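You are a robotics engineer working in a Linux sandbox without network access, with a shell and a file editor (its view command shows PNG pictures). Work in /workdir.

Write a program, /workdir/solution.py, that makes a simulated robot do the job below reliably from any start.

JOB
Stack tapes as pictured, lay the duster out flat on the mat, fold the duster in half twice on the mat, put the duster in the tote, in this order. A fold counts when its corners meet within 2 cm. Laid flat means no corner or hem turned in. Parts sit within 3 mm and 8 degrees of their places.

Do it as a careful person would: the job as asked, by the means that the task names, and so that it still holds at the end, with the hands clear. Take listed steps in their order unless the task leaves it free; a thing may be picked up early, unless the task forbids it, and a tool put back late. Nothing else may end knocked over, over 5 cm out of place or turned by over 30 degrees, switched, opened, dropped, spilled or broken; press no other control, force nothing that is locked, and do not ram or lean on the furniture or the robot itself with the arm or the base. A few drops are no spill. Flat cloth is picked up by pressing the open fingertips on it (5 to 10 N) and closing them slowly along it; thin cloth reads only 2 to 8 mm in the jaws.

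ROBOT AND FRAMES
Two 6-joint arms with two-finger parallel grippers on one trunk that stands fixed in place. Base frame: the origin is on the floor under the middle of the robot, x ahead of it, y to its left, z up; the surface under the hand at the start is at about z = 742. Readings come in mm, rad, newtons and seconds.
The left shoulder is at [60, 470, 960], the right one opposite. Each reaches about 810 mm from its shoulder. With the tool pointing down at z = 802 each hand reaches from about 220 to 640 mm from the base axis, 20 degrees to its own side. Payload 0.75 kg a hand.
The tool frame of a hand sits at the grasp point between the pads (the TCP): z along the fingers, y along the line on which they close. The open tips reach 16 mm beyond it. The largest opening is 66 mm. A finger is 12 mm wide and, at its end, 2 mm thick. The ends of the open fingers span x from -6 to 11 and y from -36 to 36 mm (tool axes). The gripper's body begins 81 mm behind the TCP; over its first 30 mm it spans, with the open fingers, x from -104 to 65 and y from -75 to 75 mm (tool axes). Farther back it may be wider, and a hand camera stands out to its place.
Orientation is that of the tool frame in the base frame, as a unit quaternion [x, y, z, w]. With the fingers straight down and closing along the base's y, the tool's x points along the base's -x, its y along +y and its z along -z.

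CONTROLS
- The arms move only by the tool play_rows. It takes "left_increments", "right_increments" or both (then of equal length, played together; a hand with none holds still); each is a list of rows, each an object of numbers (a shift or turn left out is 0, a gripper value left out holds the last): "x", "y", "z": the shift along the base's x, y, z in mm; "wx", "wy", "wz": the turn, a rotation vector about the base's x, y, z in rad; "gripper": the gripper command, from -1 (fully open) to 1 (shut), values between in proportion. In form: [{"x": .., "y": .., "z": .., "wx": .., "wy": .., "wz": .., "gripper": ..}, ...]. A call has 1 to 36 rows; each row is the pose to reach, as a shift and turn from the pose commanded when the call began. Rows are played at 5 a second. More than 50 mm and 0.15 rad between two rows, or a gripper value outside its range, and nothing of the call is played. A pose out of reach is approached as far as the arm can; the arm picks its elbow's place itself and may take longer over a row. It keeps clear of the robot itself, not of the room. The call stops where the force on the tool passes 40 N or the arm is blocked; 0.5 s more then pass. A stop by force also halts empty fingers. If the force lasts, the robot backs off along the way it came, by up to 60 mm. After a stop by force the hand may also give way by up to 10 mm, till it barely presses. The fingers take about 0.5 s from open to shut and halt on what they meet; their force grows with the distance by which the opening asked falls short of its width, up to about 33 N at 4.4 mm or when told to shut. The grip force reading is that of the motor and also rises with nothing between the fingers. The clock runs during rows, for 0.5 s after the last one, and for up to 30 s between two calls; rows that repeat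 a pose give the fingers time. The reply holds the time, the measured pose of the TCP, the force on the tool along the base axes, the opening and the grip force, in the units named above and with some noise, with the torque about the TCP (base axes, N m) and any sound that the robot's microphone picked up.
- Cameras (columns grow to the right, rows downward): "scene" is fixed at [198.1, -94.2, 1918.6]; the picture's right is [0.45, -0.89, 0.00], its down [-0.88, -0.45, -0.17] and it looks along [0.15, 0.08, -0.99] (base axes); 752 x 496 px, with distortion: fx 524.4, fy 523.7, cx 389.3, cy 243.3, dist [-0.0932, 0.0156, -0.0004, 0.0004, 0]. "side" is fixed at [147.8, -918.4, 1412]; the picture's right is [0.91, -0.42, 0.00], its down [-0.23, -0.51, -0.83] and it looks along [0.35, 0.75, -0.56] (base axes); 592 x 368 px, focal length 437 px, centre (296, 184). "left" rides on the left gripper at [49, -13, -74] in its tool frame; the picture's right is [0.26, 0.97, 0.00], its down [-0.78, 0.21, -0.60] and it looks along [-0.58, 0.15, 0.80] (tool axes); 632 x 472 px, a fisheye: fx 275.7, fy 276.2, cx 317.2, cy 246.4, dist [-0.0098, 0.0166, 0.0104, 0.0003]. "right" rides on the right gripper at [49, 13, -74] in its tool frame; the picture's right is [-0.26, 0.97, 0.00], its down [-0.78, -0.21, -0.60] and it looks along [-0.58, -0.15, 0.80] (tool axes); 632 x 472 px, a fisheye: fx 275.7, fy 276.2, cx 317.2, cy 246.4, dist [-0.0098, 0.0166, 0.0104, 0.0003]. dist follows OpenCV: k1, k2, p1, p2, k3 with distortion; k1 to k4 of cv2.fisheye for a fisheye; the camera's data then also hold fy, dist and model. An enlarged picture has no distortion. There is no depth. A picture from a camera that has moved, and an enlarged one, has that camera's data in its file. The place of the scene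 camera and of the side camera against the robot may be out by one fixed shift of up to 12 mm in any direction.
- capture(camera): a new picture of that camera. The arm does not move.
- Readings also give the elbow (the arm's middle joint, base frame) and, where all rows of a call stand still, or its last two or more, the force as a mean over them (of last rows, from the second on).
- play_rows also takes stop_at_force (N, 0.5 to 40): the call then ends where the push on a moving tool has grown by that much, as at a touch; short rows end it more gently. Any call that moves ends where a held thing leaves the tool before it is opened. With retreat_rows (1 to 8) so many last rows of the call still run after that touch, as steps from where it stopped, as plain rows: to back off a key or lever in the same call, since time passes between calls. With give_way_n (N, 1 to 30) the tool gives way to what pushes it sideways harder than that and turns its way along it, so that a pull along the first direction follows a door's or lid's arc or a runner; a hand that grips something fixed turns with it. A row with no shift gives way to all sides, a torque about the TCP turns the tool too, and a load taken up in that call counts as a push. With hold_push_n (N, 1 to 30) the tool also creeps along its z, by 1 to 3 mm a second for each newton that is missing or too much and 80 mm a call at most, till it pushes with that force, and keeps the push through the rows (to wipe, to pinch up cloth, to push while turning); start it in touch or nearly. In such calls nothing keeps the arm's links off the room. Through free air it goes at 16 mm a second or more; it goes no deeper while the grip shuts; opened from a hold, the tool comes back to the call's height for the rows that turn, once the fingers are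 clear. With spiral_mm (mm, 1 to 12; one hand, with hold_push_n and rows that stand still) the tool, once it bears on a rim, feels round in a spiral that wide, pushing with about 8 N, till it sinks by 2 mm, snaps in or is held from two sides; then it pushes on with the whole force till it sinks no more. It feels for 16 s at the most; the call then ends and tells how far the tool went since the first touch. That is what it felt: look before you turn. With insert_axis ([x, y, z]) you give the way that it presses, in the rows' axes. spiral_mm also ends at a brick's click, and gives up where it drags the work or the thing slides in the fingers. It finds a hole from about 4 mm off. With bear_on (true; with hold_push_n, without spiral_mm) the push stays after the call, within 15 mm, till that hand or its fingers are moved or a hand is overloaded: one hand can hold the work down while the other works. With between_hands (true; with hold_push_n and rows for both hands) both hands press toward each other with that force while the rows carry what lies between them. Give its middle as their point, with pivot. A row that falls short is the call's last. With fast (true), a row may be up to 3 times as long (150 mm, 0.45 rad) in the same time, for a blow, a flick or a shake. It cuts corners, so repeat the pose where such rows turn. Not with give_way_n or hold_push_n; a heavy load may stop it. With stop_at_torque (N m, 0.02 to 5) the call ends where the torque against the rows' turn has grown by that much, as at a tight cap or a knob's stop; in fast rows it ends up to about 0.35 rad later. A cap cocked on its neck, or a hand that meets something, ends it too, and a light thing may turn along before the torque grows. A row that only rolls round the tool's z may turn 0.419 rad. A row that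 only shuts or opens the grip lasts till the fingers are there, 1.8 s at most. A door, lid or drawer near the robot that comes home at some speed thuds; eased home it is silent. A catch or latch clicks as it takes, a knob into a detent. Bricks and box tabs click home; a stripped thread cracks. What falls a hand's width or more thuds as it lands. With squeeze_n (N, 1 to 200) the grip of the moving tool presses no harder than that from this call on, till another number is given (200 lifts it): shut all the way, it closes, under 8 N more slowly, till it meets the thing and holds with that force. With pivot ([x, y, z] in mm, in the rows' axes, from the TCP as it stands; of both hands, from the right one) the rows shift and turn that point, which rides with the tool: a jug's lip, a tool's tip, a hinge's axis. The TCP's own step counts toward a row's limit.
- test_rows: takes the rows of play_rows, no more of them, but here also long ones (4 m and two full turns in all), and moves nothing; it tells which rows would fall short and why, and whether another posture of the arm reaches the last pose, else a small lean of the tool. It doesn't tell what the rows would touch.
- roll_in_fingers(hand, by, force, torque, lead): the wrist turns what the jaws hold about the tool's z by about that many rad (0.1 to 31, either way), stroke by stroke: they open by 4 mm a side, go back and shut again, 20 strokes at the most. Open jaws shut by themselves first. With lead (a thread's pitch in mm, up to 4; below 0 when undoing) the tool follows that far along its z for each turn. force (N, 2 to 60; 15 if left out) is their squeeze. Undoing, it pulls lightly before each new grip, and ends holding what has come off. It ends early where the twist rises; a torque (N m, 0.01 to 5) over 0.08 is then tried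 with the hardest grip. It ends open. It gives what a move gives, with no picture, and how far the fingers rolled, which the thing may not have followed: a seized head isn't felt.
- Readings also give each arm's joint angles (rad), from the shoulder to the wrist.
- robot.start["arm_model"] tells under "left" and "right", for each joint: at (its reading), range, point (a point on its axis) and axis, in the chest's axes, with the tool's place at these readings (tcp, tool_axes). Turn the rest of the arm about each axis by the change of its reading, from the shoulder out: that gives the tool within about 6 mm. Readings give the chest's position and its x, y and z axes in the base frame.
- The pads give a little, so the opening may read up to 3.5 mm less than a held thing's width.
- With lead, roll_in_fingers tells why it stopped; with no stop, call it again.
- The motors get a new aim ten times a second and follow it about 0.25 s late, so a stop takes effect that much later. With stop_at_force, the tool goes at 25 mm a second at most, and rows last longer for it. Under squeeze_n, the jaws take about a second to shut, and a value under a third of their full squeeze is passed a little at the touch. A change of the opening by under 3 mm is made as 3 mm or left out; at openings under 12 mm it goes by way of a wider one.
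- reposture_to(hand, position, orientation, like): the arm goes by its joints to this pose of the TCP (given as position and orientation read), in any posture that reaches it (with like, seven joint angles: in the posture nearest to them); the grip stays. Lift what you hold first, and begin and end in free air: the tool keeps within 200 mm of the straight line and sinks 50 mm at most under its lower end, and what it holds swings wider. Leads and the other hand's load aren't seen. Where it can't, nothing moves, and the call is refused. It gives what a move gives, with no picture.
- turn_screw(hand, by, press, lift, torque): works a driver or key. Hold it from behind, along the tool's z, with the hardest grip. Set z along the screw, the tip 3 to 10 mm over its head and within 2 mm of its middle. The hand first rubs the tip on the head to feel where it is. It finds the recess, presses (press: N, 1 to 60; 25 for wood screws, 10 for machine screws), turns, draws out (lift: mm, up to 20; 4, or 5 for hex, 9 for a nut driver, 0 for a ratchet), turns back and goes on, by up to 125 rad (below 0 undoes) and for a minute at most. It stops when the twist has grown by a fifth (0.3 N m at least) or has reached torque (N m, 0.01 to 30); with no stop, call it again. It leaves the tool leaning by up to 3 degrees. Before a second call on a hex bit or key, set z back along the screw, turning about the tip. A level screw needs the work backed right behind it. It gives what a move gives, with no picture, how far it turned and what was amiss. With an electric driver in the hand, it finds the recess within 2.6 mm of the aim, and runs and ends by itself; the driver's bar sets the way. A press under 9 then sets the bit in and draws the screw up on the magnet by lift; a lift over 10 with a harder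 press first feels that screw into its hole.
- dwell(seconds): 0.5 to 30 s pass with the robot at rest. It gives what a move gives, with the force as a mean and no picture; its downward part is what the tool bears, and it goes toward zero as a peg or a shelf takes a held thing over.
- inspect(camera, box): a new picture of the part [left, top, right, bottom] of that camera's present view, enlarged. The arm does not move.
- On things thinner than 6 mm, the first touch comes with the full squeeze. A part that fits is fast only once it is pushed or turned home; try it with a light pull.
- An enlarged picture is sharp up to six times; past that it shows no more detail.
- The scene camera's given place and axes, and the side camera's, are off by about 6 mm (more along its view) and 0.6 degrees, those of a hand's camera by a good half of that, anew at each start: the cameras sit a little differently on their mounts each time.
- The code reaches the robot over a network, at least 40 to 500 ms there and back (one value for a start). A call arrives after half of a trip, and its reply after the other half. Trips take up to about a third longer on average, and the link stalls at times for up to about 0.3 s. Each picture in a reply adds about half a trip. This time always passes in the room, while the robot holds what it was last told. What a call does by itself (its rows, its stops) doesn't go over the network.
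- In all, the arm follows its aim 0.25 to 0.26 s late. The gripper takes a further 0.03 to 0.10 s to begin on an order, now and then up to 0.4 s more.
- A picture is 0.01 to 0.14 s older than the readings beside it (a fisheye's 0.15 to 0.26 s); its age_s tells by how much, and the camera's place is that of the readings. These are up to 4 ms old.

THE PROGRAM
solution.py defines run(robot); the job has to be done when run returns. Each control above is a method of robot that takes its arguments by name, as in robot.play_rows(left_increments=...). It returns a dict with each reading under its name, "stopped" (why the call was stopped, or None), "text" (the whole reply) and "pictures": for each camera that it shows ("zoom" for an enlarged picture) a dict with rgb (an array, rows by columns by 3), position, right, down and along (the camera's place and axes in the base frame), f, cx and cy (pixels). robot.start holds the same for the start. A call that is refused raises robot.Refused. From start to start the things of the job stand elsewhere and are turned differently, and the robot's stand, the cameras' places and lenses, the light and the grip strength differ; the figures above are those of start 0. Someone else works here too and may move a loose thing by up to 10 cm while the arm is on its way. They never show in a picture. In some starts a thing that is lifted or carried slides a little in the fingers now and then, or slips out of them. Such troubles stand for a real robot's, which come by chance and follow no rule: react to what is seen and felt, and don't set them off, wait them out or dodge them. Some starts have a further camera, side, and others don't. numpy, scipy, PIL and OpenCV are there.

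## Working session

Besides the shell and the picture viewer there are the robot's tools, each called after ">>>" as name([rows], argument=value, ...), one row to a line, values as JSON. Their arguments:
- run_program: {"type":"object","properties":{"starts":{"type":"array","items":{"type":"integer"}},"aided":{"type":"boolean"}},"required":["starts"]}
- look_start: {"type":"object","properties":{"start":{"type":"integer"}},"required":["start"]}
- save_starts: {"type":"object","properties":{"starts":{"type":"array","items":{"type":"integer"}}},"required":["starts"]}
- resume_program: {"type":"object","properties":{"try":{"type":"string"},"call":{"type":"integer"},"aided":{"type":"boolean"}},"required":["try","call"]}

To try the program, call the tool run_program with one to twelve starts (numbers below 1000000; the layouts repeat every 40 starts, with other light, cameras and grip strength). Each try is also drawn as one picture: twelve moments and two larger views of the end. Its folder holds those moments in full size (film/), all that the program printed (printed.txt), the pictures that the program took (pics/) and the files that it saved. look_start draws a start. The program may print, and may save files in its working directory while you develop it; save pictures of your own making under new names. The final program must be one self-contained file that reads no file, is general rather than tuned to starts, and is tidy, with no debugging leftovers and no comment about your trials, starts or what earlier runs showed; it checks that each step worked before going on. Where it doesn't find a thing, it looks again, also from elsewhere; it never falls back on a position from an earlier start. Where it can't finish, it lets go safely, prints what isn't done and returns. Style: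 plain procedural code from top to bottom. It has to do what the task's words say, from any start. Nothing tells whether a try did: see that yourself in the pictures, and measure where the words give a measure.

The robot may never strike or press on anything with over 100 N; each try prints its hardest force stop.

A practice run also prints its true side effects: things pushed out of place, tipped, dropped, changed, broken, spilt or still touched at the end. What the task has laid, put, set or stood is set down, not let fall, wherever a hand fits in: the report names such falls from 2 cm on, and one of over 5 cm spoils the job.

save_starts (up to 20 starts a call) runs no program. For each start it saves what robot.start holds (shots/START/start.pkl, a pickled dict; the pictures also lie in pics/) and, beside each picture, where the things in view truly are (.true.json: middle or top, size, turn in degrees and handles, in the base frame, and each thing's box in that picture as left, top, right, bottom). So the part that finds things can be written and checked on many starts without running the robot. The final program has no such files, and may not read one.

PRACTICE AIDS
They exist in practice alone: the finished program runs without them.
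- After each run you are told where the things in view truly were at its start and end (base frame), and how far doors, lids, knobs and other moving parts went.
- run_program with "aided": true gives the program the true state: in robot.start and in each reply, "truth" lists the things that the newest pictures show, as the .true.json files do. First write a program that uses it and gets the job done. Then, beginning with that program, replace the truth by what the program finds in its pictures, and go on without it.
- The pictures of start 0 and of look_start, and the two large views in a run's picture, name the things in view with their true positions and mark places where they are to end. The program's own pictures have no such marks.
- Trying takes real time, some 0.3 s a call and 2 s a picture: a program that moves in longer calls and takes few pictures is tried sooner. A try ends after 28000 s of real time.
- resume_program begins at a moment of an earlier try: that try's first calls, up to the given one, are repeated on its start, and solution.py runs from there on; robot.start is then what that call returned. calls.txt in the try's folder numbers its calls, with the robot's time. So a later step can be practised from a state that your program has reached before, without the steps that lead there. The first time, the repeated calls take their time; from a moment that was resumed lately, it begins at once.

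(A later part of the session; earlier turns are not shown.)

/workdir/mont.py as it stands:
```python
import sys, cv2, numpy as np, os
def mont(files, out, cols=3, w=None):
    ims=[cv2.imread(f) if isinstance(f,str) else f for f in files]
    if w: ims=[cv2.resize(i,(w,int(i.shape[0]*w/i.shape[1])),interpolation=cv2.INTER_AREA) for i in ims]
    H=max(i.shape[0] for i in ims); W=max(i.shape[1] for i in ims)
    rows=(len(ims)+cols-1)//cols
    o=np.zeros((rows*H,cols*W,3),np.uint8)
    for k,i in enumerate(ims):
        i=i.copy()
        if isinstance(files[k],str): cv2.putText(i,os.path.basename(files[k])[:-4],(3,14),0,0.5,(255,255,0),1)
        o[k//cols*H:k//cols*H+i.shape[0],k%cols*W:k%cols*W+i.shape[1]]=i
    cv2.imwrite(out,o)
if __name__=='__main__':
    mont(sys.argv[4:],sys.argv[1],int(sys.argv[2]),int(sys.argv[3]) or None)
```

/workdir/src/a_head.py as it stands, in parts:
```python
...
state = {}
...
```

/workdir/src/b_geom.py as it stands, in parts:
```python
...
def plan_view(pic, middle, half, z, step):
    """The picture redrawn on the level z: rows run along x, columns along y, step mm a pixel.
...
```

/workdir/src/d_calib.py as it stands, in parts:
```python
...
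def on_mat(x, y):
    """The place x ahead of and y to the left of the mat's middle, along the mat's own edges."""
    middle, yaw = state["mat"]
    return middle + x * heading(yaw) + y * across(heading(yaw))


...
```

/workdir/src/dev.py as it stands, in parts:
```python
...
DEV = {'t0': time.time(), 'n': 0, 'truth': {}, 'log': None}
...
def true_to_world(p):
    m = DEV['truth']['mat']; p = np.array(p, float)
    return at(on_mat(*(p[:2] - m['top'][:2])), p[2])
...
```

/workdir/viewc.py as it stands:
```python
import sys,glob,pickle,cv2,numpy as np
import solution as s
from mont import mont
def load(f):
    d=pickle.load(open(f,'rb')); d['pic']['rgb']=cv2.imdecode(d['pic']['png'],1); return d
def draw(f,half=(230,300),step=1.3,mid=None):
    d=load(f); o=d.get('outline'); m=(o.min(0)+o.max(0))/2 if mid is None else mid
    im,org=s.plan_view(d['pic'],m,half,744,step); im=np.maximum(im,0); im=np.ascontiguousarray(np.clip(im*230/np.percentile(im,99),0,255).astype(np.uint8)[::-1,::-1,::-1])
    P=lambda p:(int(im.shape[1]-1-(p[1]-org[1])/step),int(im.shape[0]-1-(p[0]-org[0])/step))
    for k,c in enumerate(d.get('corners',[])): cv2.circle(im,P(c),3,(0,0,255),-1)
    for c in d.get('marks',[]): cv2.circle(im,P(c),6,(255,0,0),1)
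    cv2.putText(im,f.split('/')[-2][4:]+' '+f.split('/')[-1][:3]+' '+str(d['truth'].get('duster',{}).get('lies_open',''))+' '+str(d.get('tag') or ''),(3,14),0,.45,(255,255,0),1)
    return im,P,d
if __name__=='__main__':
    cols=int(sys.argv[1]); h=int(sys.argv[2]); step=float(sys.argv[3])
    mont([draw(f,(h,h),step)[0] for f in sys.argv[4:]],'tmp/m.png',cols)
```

>>> run_program(starts=[0,2,4,5,6,8,11,17], aided=true)

```text
start 0: the program ran to its end; ended at 162 s after 114 calls; force stops 0; side effects: none; picture: runs/007_start0/film.png
truly, at the start (base frame, mm): black tape roll middle [372.0, 129.0, 749.0], turned 34.0 degrees; red tape roll middle [277.0, 145.0, 749.0], turned 92.0 degrees; green tape roll middle [330.0, 399.0, 749.0], turned 91.0 degrees; yellow tape roll middle [356.0, 279.0, 749.0], turned -162.0 degrees; duster middle [538.0, 201.0, 758.0], its own corners [[592.0, 240.0, 741.0], [631.0, 174.0, 754.0], [463.0, 193.0, 741.0], [465.0, 296.0, 741.0]], 26% lying open; mat top [418.0, -118.0, 742.0], turned -90.0 degrees; tote top [463.0, -453.0, 744.0], turned -90.0 degrees
truly, at the end (base frame, mm): black tape roll middle [358.0, -247.0, 751.0], turned -10.0 degrees; red tape roll middle [277.0, 145.0, 749.0], turned 92.0 degrees; green tape roll middle [330.0, 399.0, 749.0], turned 91.0 degrees; yellow tape roll middle [458.0, -248.0, 751.0], turned 131.0 degrees; duster middle [538.0, 201.0, 758.0], its own corners [[592.0, 240.0, 741.0], [631.0, 174.0, 754.0], [463.0, 193.0, 741.0], [465.0, 296.0, 741.0]], 26% lying open; mat top [418.0, -118.0, 742.0], turned -90.0 degrees; tote top [463.0, -453.0, 744.0], turned -90.0 degrees; tote middle [418.0, -453.0, 782.0], turned -90.0 degrees; wire hank middle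 [295.0, -931.0, 753.0], turned 90.0 degrees

start 2: the program ran to its end; ended at 189 s after 114 calls; force stops 0; side effects: none; picture: runs/007_start2/film.png
truly, at the start (base frame, mm): black tape roll middle [446.0, 163.0, 749.0], turned -5.0 degrees; red tape roll middle [398.0, 360.0, 749.0], turned 92.0 degrees; green tape roll middle [351.0, 205.0, 749.0], turned -76.0 degrees; yellow tape roll middle [299.0, 311.0, 749.0], turned -169.0 degrees; duster middle [623.0, 318.0, 759.0], its own corners [[687.0, 338.0, 741.0], [683.0, 247.0, 748.0], [525.0, 345.0, 743.0], [560.0, 402.0, 744.0]], 22% lying open; mat top [468.0, -68.0, 742.0], turned -90.0 degrees; tote top [513.0, -403.0, 744.0], turned -90.0 degrees
truly, at the end (base frame, mm): black tape roll middle [409.0, -196.0, 751.0], turned -47.0 degrees; red tape roll middle [398.0, 360.0, 749.0], turned 92.0 degrees; green tape roll middle [351.0, 205.0, 749.0], turned -76.0 degrees; yellow tape roll middle [509.0, -197.0, 751.0], turned 138.0 degrees; duster middle [623.0, 318.0, 759.0], its own corners [[687.0, 338.0, 741.0], [683.0, 247.0, 748.0], [525.0, 345.0, 743.0], [560.0, 402.0, 744.0]], 22% lying open; mat top [468.0, -68.0, 742.0], turned -90.0 degrees; tote top [513.0, -403.0, 744.0], turned -90.0 degrees; tote middle [468.0, -403.0, 782.0], turned -90.0 degrees; wire hank middle [345.0, -881.0, 753.0], turned 90.0 degrees; wire hank middle [433.0, -924.0, 753.0], turned 90.0 degrees

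start 4: the program ran to its end; ended at 216 s after 114 calls; force stops 0; side effects: none; picture: runs/007_start4/film.png
truly, at the start (base frame, mm): black tape roll middle [325.0, 465.0, 749.0], turned 93.0 degrees; red tape roll middle [407.0, 250.0, 749.0], turned -122.0 degrees; green tape roll middle [400.0, 371.0, 749.0], turned 99.0 degrees; yellow tape roll middle [307.0, 199.0, 751.0], turned -35.0 degrees; duster middle [594.0, 307.0, 758.0], its own corners [[643.0, 342.0, 741.0], [678.0, 278.0, 762.0], [496.0, 234.0, 741.0], [503.0, 389.0, 741.0]], 26% lying open; mat top [468.0, -18.0, 742.0], turned -90.0 degrees; tote top [513.0, -353.0, 744.0], turned -90.0 degrees; tote middle [468.0, -353.0, 782.0], turned -90.0 degrees
truly, at the end (base frame, mm): black tape roll middle [409.0, -148.0, 751.0], turned 21.0 degrees; red tape roll middle [407.0, 250.0, 749.0], turned -122.0 degrees; green tape roll middle [400.0, 371.0, 749.0], turned 99.0 degrees; yellow tape roll middle [509.0, -147.0, 751.0], turned -68.0 degrees; duster middle [594.0, 307.0, 758.0], its own corners [[643.0, 342.0, 741.0], [678.0, 278.0, 762.0], [496.0, 234.0, 741.0], [503.0, 389.0, 741.0]], 26% lying open; mat top [468.0, -18.0, 742.0], turned -90.0 degrees; tote top [513.0, -353.0, 744.0], turned -90.0 degrees; wire hank middle [345.0, -831.0, 753.0], turned 90.0 degrees; tote middle [468.0, -353.0, 782.0], turned -90.0 degrees; wire hank middle [433.0, -874.0, 753.0], turned 90.0 degrees; wire hank middle [332.0, -918.0, 753.0], turned 90.0 degrees

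start 5: the program ran to its end; ended at 166 s after 114 calls; force stops 0; side effects: none; picture: runs/007_start5/film.png
truly, at the start (base frame, mm): black tape roll middle [407.0, 257.0, 749.0], turned 99.0 degrees; red tape roll middle [361.0, 141.0, 751.0], turned -82.0 degrees; green tape roll middle [315.0, 262.0, 749.0], turned -79.0 degrees; yellow tape roll middle [422.0, 347.0, 749.0], turned 127.0 degrees; duster middle [575.0, 336.0, 757.0], its own corners [[634.0, 350.0, 741.0], [635.0, 268.0, 762.0], [492.0, 344.0, 742.0], [531.0, 434.0, 741.0]], 26% lying open; mat top [468.0, -68.0, 742.0], turned -90.0 degrees; tote top [513.0, -403.0, 744.0], turned -90.0 degrees
truly, at the end (base frame, mm): black tape roll middle [408.0, -197.0, 751.0], turned 52.0 degrees; red tape roll middle [361.0, 141.0, 751.0], turned -82.0 degrees; green tape roll middle [315.0, 262.0, 749.0], turned -79.0 degrees; yellow tape roll middle [508.0, -198.0, 751.0], turned 49.0 degrees; duster middle [575.0, 336.0, 757.0], its own corners [[634.0, 350.0, 741.0], [635.0, 268.0, 762.0], [492.0, 344.0, 742.0], [531.0, 434.0, 741.0]], 26% lying open; mat top [468.0, -68.0, 742.0], turned -90.0 degrees; tote top [513.0, -403.0, 744.0], turned -90.0 degrees; tote middle [468.0, -403.0, 782.0], turned -90.0 degrees; wire hank middle [345.0, -881.0, 753.0], turned 90.0 degrees

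start 6: the program ran to its end; ended at 182 s after 114 calls; force stops 0; side effects: none; picture: runs/007_start6/film.png
truly, at the start (base frame, mm): black tape roll middle [409.0, 356.0, 749.0], turned 82.0 degrees; red tape roll middle [339.0, 245.0, 751.0], turned 151.0 degrees; green tape roll middle [347.0, 522.0, 749.0], turned -6.0 degrees; yellow tape roll middle [300.0, 395.0, 749.0], turned 81.0 degrees; duster middle [617.0, 348.0, 757.0], its own corners [[662.0, 391.0, 741.0], [704.0, 312.0, 755.0], [519.0, 322.0, 741.0], [591.0, 463.0, 741.0]], 26% lying open; mat top [468.0, 32.0, 742.0], turned -90.0 degrees; tote top [513.0, -303.0, 744.0], turned -90.0 degrees; tote middle [468.0, -303.0, 782.0], turned -90.0 degrees
truly, at the end (base frame, mm): black tape roll middle [406.0, 360.0, 749.0], turned 96.0 degrees; red tape roll middle [339.0, 245.0, 751.0], turned 151.0 degrees; green tape roll middle [347.0, 522.0, 749.0], turned -6.0 degrees; yellow tape roll middle [508.0, -99.0, 751.0], turned 20.0 degrees; duster middle [617.0, 348.0, 757.0], its own corners [[662.0, 391.0, 741.0], [704.0, 312.0, 755.0], [519.0, 322.0, 741.0], [591.0, 463.0, 741.0]], 26% lying open; mat top [468.0, 32.0, 742.0], turned -90.0 degrees; tote top [513.0, -303.0, 744.0], turned -90.0 degrees; wire hank middle [345.0, -781.0, 753.0], turned 90.0 degrees; wire hank middle [331.0, -868.0, 753.0], turned 90.0 degrees; tote middle [468.0, -303.0, 782.0], turned -90.0 degrees; wire hank middle [438.0, -923.0, 753.0], turned 90.0 degrees

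start 8: the program ran to its end; ended at 214 s after 114 calls; force stops 0; side effects: none; picture: runs/007_start8/film.png
truly, at the start (base frame, mm): black tape roll middle [396.0, 115.0, 749.0], turned -11.0 degrees; red tape roll middle [309.0, 249.0, 749.0], turned 6.0 degrees; green tape roll middle [380.0, 397.0, 749.0], turned 81.0 degrees; yellow tape roll middle [308.0, 141.0, 749.0], turned -86.0 degrees; duster middle [532.0, 192.0, 757.0], its own corners [[586.0, 217.0, 741.0], [600.0, 140.0, 767.0], [443.0, 171.0, 742.0], [454.0, 286.0, 742.0]], 25% lying open; mat top [418.0, -118.0, 742.0], turned -90.0 degrees; tote top [463.0, -453.0, 744.0], turned -90.0 degrees; tote middle [418.0, -453.0, 782.0], turned -90.0 degrees
truly, at the end (base frame, mm): black tape roll middle [359.0, -245.0, 751.0], turned -65.0 degrees; red tape roll middle [309.0, 249.0, 749.0], turned 6.0 degrees; green tape roll middle [380.0, 397.0, 749.0], turned 81.0 degrees; yellow tape roll middle [459.0, -246.0, 751.0], turned -133.0 degrees; duster middle [532.0, 192.0, 757.0], its own corners [[586.0, 217.0, 741.0], [600.0, 140.0, 767.0], [447.0, 172.0, 742.0], [454.0, 286.0, 742.0]], 26% lying open; mat top [418.0, -118.0, 742.0], turned -90.0 degrees; tote top [463.0, -453.0, 744.0], turned -90.0 degrees; tote middle [418.0, -453.0, 782.0], turned -90.0 degrees; wire hank middle [295.0, -931.0, 753.0], turned 90.0 degrees

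start 11: the program ran to its end; ended at 180 s after 114 calls; force stops 0; side effects: none; picture: runs/007_start11/film.png
truly, at the start (base frame, mm): black tape roll middle [398.0, 217.0, 749.0], turned -179.0 degrees; red tape roll middle [311.0, 200.0, 749.0], turned -119.0 degrees; green tape roll middle [383.0, 329.0, 749.0], turned 9.0 degrees; yellow tape roll middle [298.0, 332.0, 749.0], turned -171.0 degrees; duster middle [601.0, 244.0, 755.0], its own corners [[652.0, 283.0, 741.0], [694.0, 212.0, 760.0], [534.0, 246.0, 741.0], [529.0, 342.0, 741.0]], 27% lying open; mat top [468.0, -68.0, 742.0], turned -90.0 degrees; tote top [513.0, -403.0, 744.0], turned -90.0 degrees; tote middle [468.0, -403.0, 782.0], turned -90.0 degrees
truly, at the end (base frame, mm): black tape roll middle [405.0, -200.0, 751.0], turned 138.0 degrees; red tape roll middle [311.0, 200.0, 749.0], turned -119.0 degrees; green tape roll middle [383.0, 329.0, 749.0], turned 9.0 degrees; yellow tape roll middle [510.0, -196.0, 751.0], turned 132.0 degrees; duster middle [601.0, 244.0, 755.0], its own corners [[652.0, 283.0, 741.0], [694.0, 212.0, 760.0], [534.0, 246.0, 741.0], [529.0, 342.0, 741.0]], 27% lying open; mat top [468.0, -68.0, 742.0], turned -90.0 degrees; tote top [513.0, -403.0, 744.0], turned -90.0 degrees; tote middle [468.0, -403.0, 782.0], turned -90.0 degrees; wire hank middle [345.0, -881.0, 753.0], turned 90.0 degrees; wire hank middle [433.0, -924.0, 753.0], turned 90.0 degrees

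start 17: the program ran to its end; ended at 165 s after 114 calls; force stops 0; side effects: none; picture: runs/007_start17/film.png
truly, at the start (base frame, mm): black tape roll middle [471.0, 353.0, 749.0], turned 94.0 degrees; red tape roll middle [318.0, 240.0, 751.0], turned -121.0 degrees; green tape roll middle [433.0, 460.0, 749.0], turned 2.0 degrees; yellow tape roll middle [361.0, 374.0, 749.0], turned 111.0 degrees; duster middle [675.0, 379.0, 758.0], its own corners [[727.0, 413.0, 741.0], [758.0, 337.0, 754.0], [592.0, 381.0, 741.0], [600.0, 481.0, 741.0]], 25% lying open; mat top [518.0, 82.0, 742.0], turned -90.0 degrees; tote top [563.0, -253.0, 744.0], turned -90.0 degrees; tote middle [518.0, -253.0, 782.0], turned -90.0 degrees
truly, at the end (base frame, mm): black tape roll middle [459.0, -47.0, 751.0], turned 46.0 degrees; red tape roll middle [318.0, 240.0, 751.0], turned -121.0 degrees; green tape roll middle [433.0, 460.0, 749.0], turned 2.0 degrees; yellow tape roll middle [562.0, -46.0, 751.0], turned 61.0 degrees; duster middle [675.0, 379.0, 758.0], its own corners [[727.0, 413.0, 741.0], [758.0, 337.0, 754.0], [592.0, 381.0, 741.0], [600.0, 481.0, 741.0]], 25% lying open; mat top [518.0, 82.0, 742.0], turned -90.0 degrees; tote top [563.0, -253.0, 744.0], turned -90.0 degrees; wire hank middle [395.0, -731.0, 753.0], turned 90.0 degrees; wire hank middle [382.0, -818.0, 753.0], turned 90.0 degrees; wire hank middle [483.0, -774.0, 753.0], turned 90.0 degrees; wire hank middle [488.0, -873.0, 753.0], turned 90.0 degrees; wire hank middle [386.0, -910.0, 753.0], turned 90.0 degrees
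```

```bash
cd /workdir; cut -c1-200 runs/007_start6/notes.txt | head -24; cat > vp.py <<'E'
import sys,glob,cv2,numpy as np
from viewc import load
from mont import mont
ims=[]
for f in sys.argv[3:]:
    d=load(f); im=d['pic']['rgb'][:,:,::-1].astype(np.float32); im=np.ascontiguousarray(np.clip(im*235/np.percentile(im,99.5),0,255).astype(np.uint8))
    cv2.putText(im,f.split('/')[-2][4:]+' '+f.split('/')[-1][:-4],(3,20),0,.7,(255,255,0),2); ims.append(im)
mont(ims,'tmp/m.png',int(sys.argv[1]),int(sys.argv[2]) or None)
E
ls runs/007_start0/*.pkl | xargs -n1 basename | tr '\n' ' '; python3 vp.py 3 520 runs/007_start0/{031,032,034,036,038,041,045,047,060,064,068,070}*.pkl
```

```text
[43 68s 63r] desc [414.3 370.1 749. ] left tip [413.1 371.  764.9] lag [-1.2  0.9 -3.1] [-0. -0. -0.] F [1.6, 0.2, 2.9] w 66.0 gf 0.1
[44 69s 65r] desc [414.3 370.1 749. ] left tip [413.2 370.4 744.4] lag [-1.1  0.3 -0.1] [-0.1  0.1 -0.1] F [0.3, -0.5, 3.4] w 66.0 gf 0.0
[45 71s 66r] shut left tip [413.3 370.6 744.1] lag [-1.   0.5 -0.4] [ 0.1 -0.   0. ] F [-0.4, 0.21, 4.59] w 56.1 gf 32.6
[47 71s 70r] stopped: stopped in row 5 (left hand): the held thing left the tool; the commanded pose is now the measured one
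[47 73s 70r] up left tip [407.8 372.7 804.3] lag [0. 0. 0.] [0. 0. 0.] F [1.6, -0.7, 0.6] w 0.0 gf 24.7
[50 79s 75r] put [347.6 -30. ] left tip [349.3 -31.1 770.7] lag [ 1.6 -1.   5.7] [-0.2 -0.1 -0.1] F [1.7, -1.3, 3.1] w 0.0 gf 24.9
[51 80s 76r] put [347.6 -30. ] left tip [347.8 -29.  745.4] lag [ 0.1  1.  -0.6] [-0.1 -0.3 -0.1] F [1.2, -2.4, 3.0] w 0.0 gf 24.2
[56 87s 87r] said: right hand out of reach, approached as far as the arm can: row 25 (row 25: joint 2 at its end (1 is at the shoulder); short by 11.0 mm and 0.017 rad)
[58 93s 89r] said: right hand out of reach, approached as far as the arm can: row 1 (row 1: joint 2 at its end (1 is at the shoulder); short by 10.0 mm and 0.07 rad)
[58 95s 89r] desc [411.2 374.1 749. ] right tip [398.4 259.7 883.9] lag [0. 0. 0.] [0. 0. 0.] F [-1.8, -6.8, 1.1] w 66.0 gf 0.1
[59 95s 90r] said: right hand out of reach, approached as far as the arm can: row 1 (row 1: joint 2 at its end (1 is at the shoulder); short by 11.0 mm and 0.07 rad)
[59 96s 90r] desc [411.2 374.1 749. ] right tip [398.4 259.7 883.3] lag [0. 0. 0.] [0. 0. 0.] F [-5.0, -8.7, 1.5] w 66.0 gf 0.0
[60 97s 91r] shut right tip [397.5 259.4 882.1] lag [-0.8 -0.2 -1.1] [-0.2  0.3  0.1] F [-3.02, -5.23, 0.91] w 0.0 gf 25.3
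[62 97s 94r] said: right hand out of reach, approached as far as the arm can: row 4 (row 4: joint 2 at its end (1 is at the shoulder); short by 13.0 mm and 0.0 rad)
[62 99s 94r] up right tip [398.4 258.  921.8] lag [0. 0. 0.] [0. 0. 0.] F [1.2, 0.9, -2.1] w 0.0 gf 24.7
[72 115s 110r] put [419.4 -83.8] right tip [415.1 -86.8 761.4] lag [-4.1 -2.8 -3.7] [-0.3  0.6 -0.1] F [-6.2, -5.3, 2.9] w 0.0 gf 24.9
[73 116s 111r] put [419.4 -83.8] right tip [419.2 -82.5 745.3] lag [-0.2  1.3 -0.7] [ 0.2  0.1 -0.1] F [-5.2, -5.1, 2.5] w 0.0 gf 25.0
[80 128s 121r] desc [304.8 407.7 749. ] left tip [304.7 407.8 768.4] lag [-0.1  0.2  0.4] [-0.2  0.  -0.4] F [1.7, -0.6, 3.4] w 66.0 gf 0.3
[81 129s 122r] desc [304.8 407.7 749. ] left tip [303.9 408.3 743.9] lag [-0.8  0.7 -0.6] [ 0.1 -0.   0.5] F [0.8, 0.2, 3.3] w 66.0 gf 0.0
[82 131s 124r] shut left tip [303.8 408.3 743.7] lag [-0.9  0.7 -0.8] [ 0.1 -0.   0.5] F [-1.18, 0.72, 6.37] w 56.4 gf 32.5
[84 133s 128r] up left tip [298.  409.7 807.7] lag [-6.4  2.  -6.9] [0.4 1.4 0.2] F [-1.0, -0.9, -5.3] w 56.4 gf 33.5
[87 138s 134r] put [347.6 -30. ] left tip [349.3 -30.3 765.9] lag [ 1.6 -0.2  1. ] [-0.3 -0.  -0.2] F [1.9, -3.1, 1.3] w 56.4 gf 33.1
[88 140s 136r] put [347.6 -30. ] left tip [348.3 -28.8 745.7] lag [ 0.7  1.3 -0.3] [-0.1  0.1 -0.2] F [-5.8, 9.9, 2.7] w 56.4 gf 32.9
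[95 154s 148r] desc [348.7 -29.8 751. ] right tip [349.2 -30.7 767. ] lag [ 0.5 -0.9 -1. ] [-0.1 -0.   0.2] F [-0.1, 0.8, 3.2] w 65.7 gf 0.1
029_state.pkl 030_scene.pkl 031_tapes.pkl 032_tote.pkl 034_peg.pkl 036_peg.pkl 038_peg.pkl 042_over.pkl 046_held.pkl 048_held.pkl 057_over.pkl 061_held.pkl 063_held.pkl 065_pegheld.pkl 067_pegheld.pkl 069_pegheld.pkl 079_over.pkl 083_held.pkl 085_held.pkl 094_over.pkl 098_held.pkl 100_held.pkl 102_pegheld.pkl 104_pegheld.pkl 106_pegheld.pkl 114_tapes.pkl Traceback (most recent call last):
  File "/workdir/vp.py", line 6, in <module>
    d=load(f); im=d['pic']['rgb'][:,:,::-1].astype(np.float32); im=np.ascontiguousarray(np.clip(im*235/np.percentile(im,99.5),0,255).astype(np.uint8))
  File "/workdir/viewc.py", line 5, in load
    d=pickle.load(open(f,'rb')); d['pic']['rgb']=cv2.imdecode(d['pic']['png'],1); return d
                  ~~~~^^^^^^^^
FileNotFoundError: [Errno 2] No such file or directory: 'runs/007_start0/041*.pkl'
```

```bash
cd /workdir && python3 vp.py 3 520 runs/007_start0/{031,032,034,036,038,042,046,057,063,065,067,069}*.pkl; for s in 0 2 4 5 8 11 17; do grep -h "said\|stopped" runs/007_start$s/notes.txt | cut -c1-200; done; grep -h "shut" runs/007*/notes.txt | awk '{print $(NF-2)}' | tr '\n' ' '
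```

```text
[70 98s 105r] said: right hand out of reach, approached as far as the arm can: row 10 (row 10: the arm is stretched; short by 8.0 mm and 0.0 rad)
[107 151s 164r] said: right hand out of reach, approached as far as the arm can: row 9 (row 9: the arm is stretched; short by 19.0 mm and 0.0 rad)
55.8 55.1 55.8 55.4 56.3 55.6 56.5 55.6 55.6 56.9 56.2 56.3 56.8 56.4 54.9 55.2 56.9 56.2 55.5 54.9 55.9 55.0 56.7 56.6 56.1 0.0 56.4 56.1 56.4 56.7 56.7 55.5 
```

View /workdir/tmp/m.png

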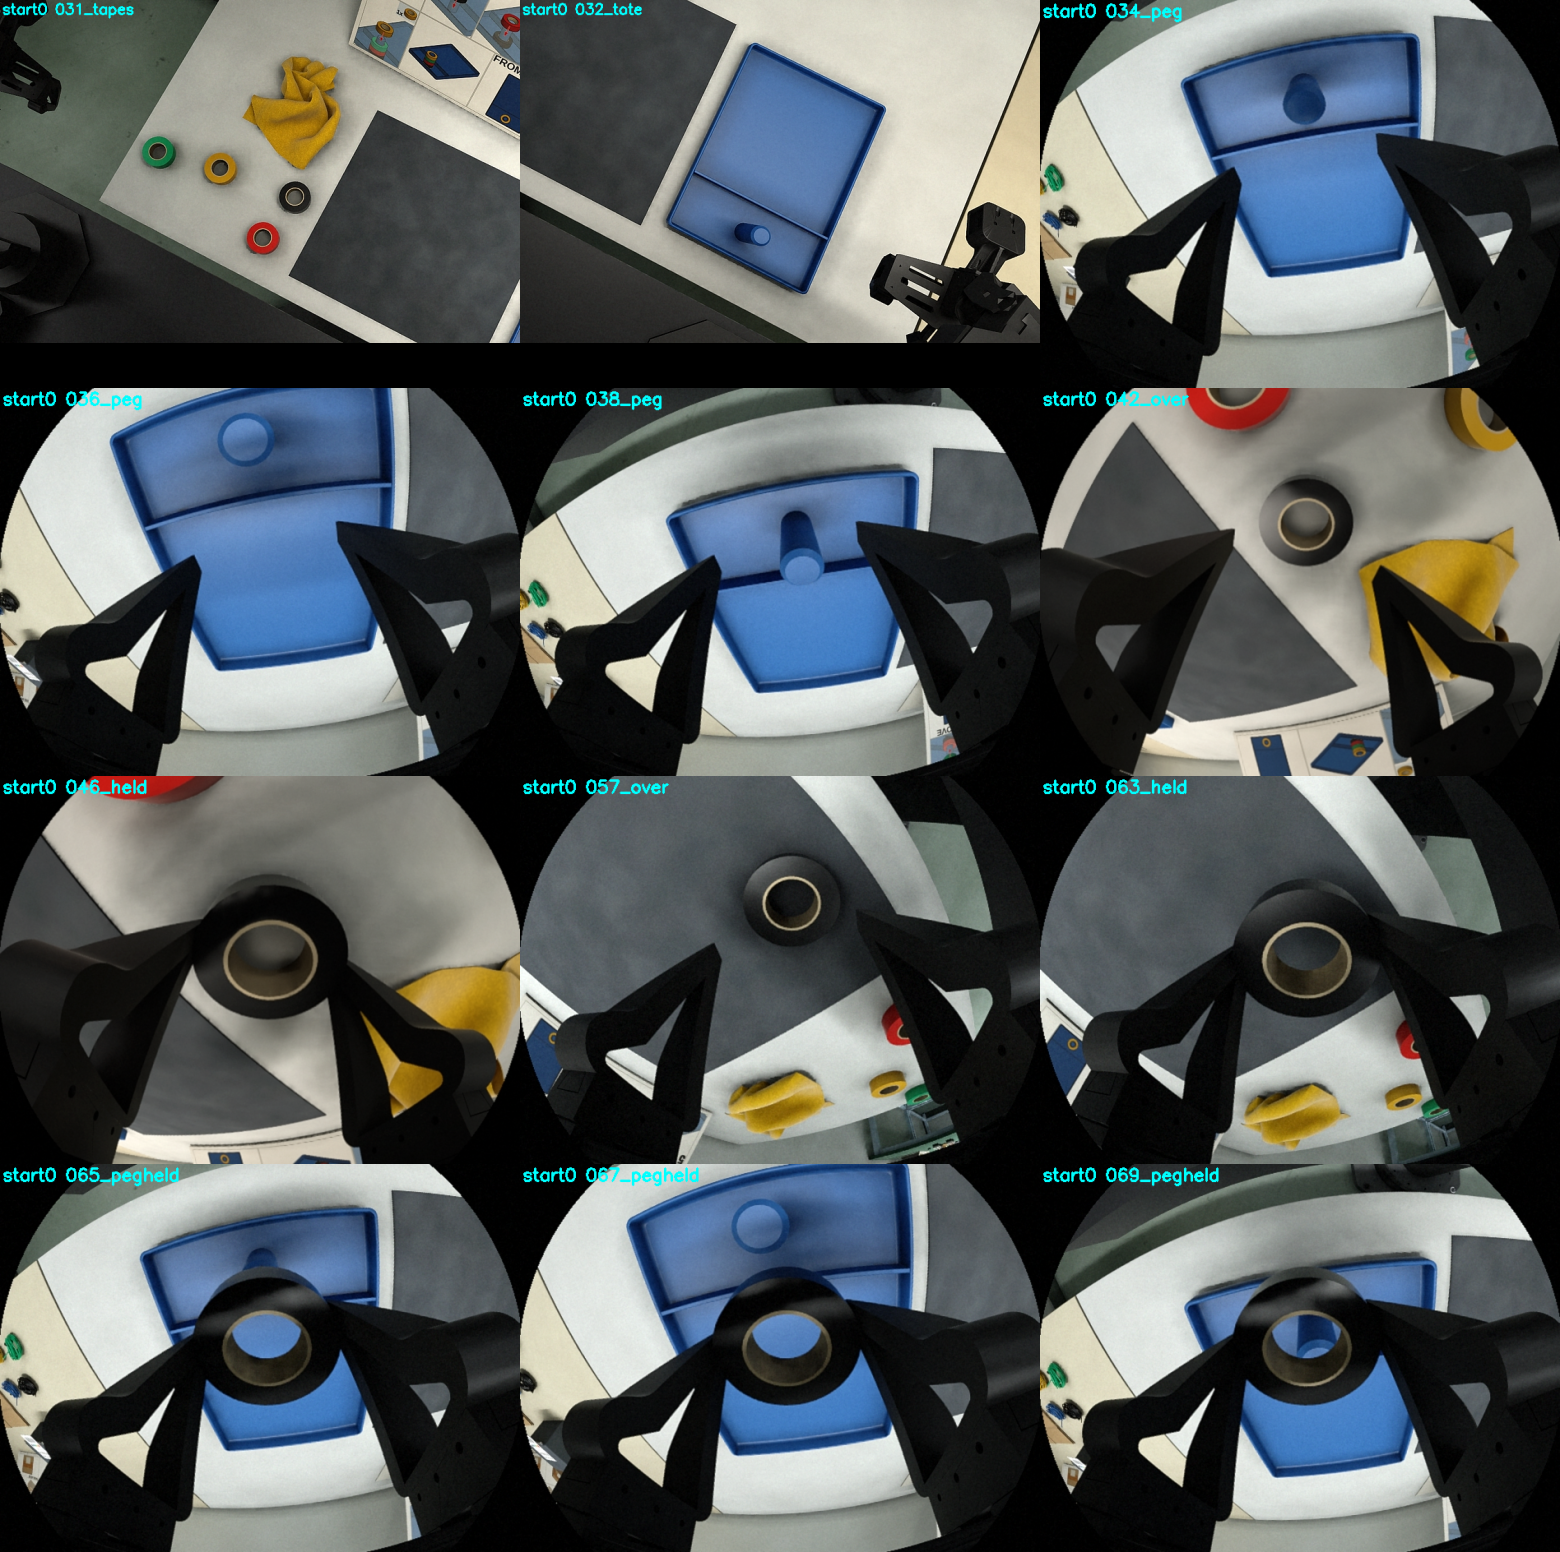

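```bash
cd /workdir && cat > t1.py <<'E'
import glob,cv2,numpy as np, solution as s
from viewc import load
from mont import mont
def pv(d,mid,half,z,step):
    im,org=s.plan_view(d['pic'],mid,half,z,step); im=np.maximum(im,0)
    return np.ascontiguousarray(np.clip(im*230/np.percentile(d['pic']['rgb'],99),0,255).astype(np.uint8)[::-1,::-1,::-1])
ims=[]
for r in sorted(glob.glob('runs/007_*')):
    f=sorted(glob.glob(r+'/*_peg.pkl'))[1]; d=load(f); s.state['mat']=d['mat']; peg=s.on_mat(-110,-335)
    ims.append(pv(d,peg,30,825,.3))
    d=load(sorted(glob.glob(r+'/*_pegheld.pkl'))[4]); ims.append(pv(d,peg,30,825,.3))
    d=load(glob.glob(r+'/*_tote.pkl')[0]); ims.append(pv(d,peg,30,825,.3))
    for f in sorted(glob.glob(r+'/*_over.pkl')):
        d=load(f); s.DEV['truth']=d['truth']; p=s.true_to_world(d['truth'][d['colour']+' tape roll']['centre']); ims.append(pv(d,p,40,p[2]+9.5,.4))
mont(ims,'tmp/m.png',7)
E
python3 t1.py
```

```text
(no output)
```

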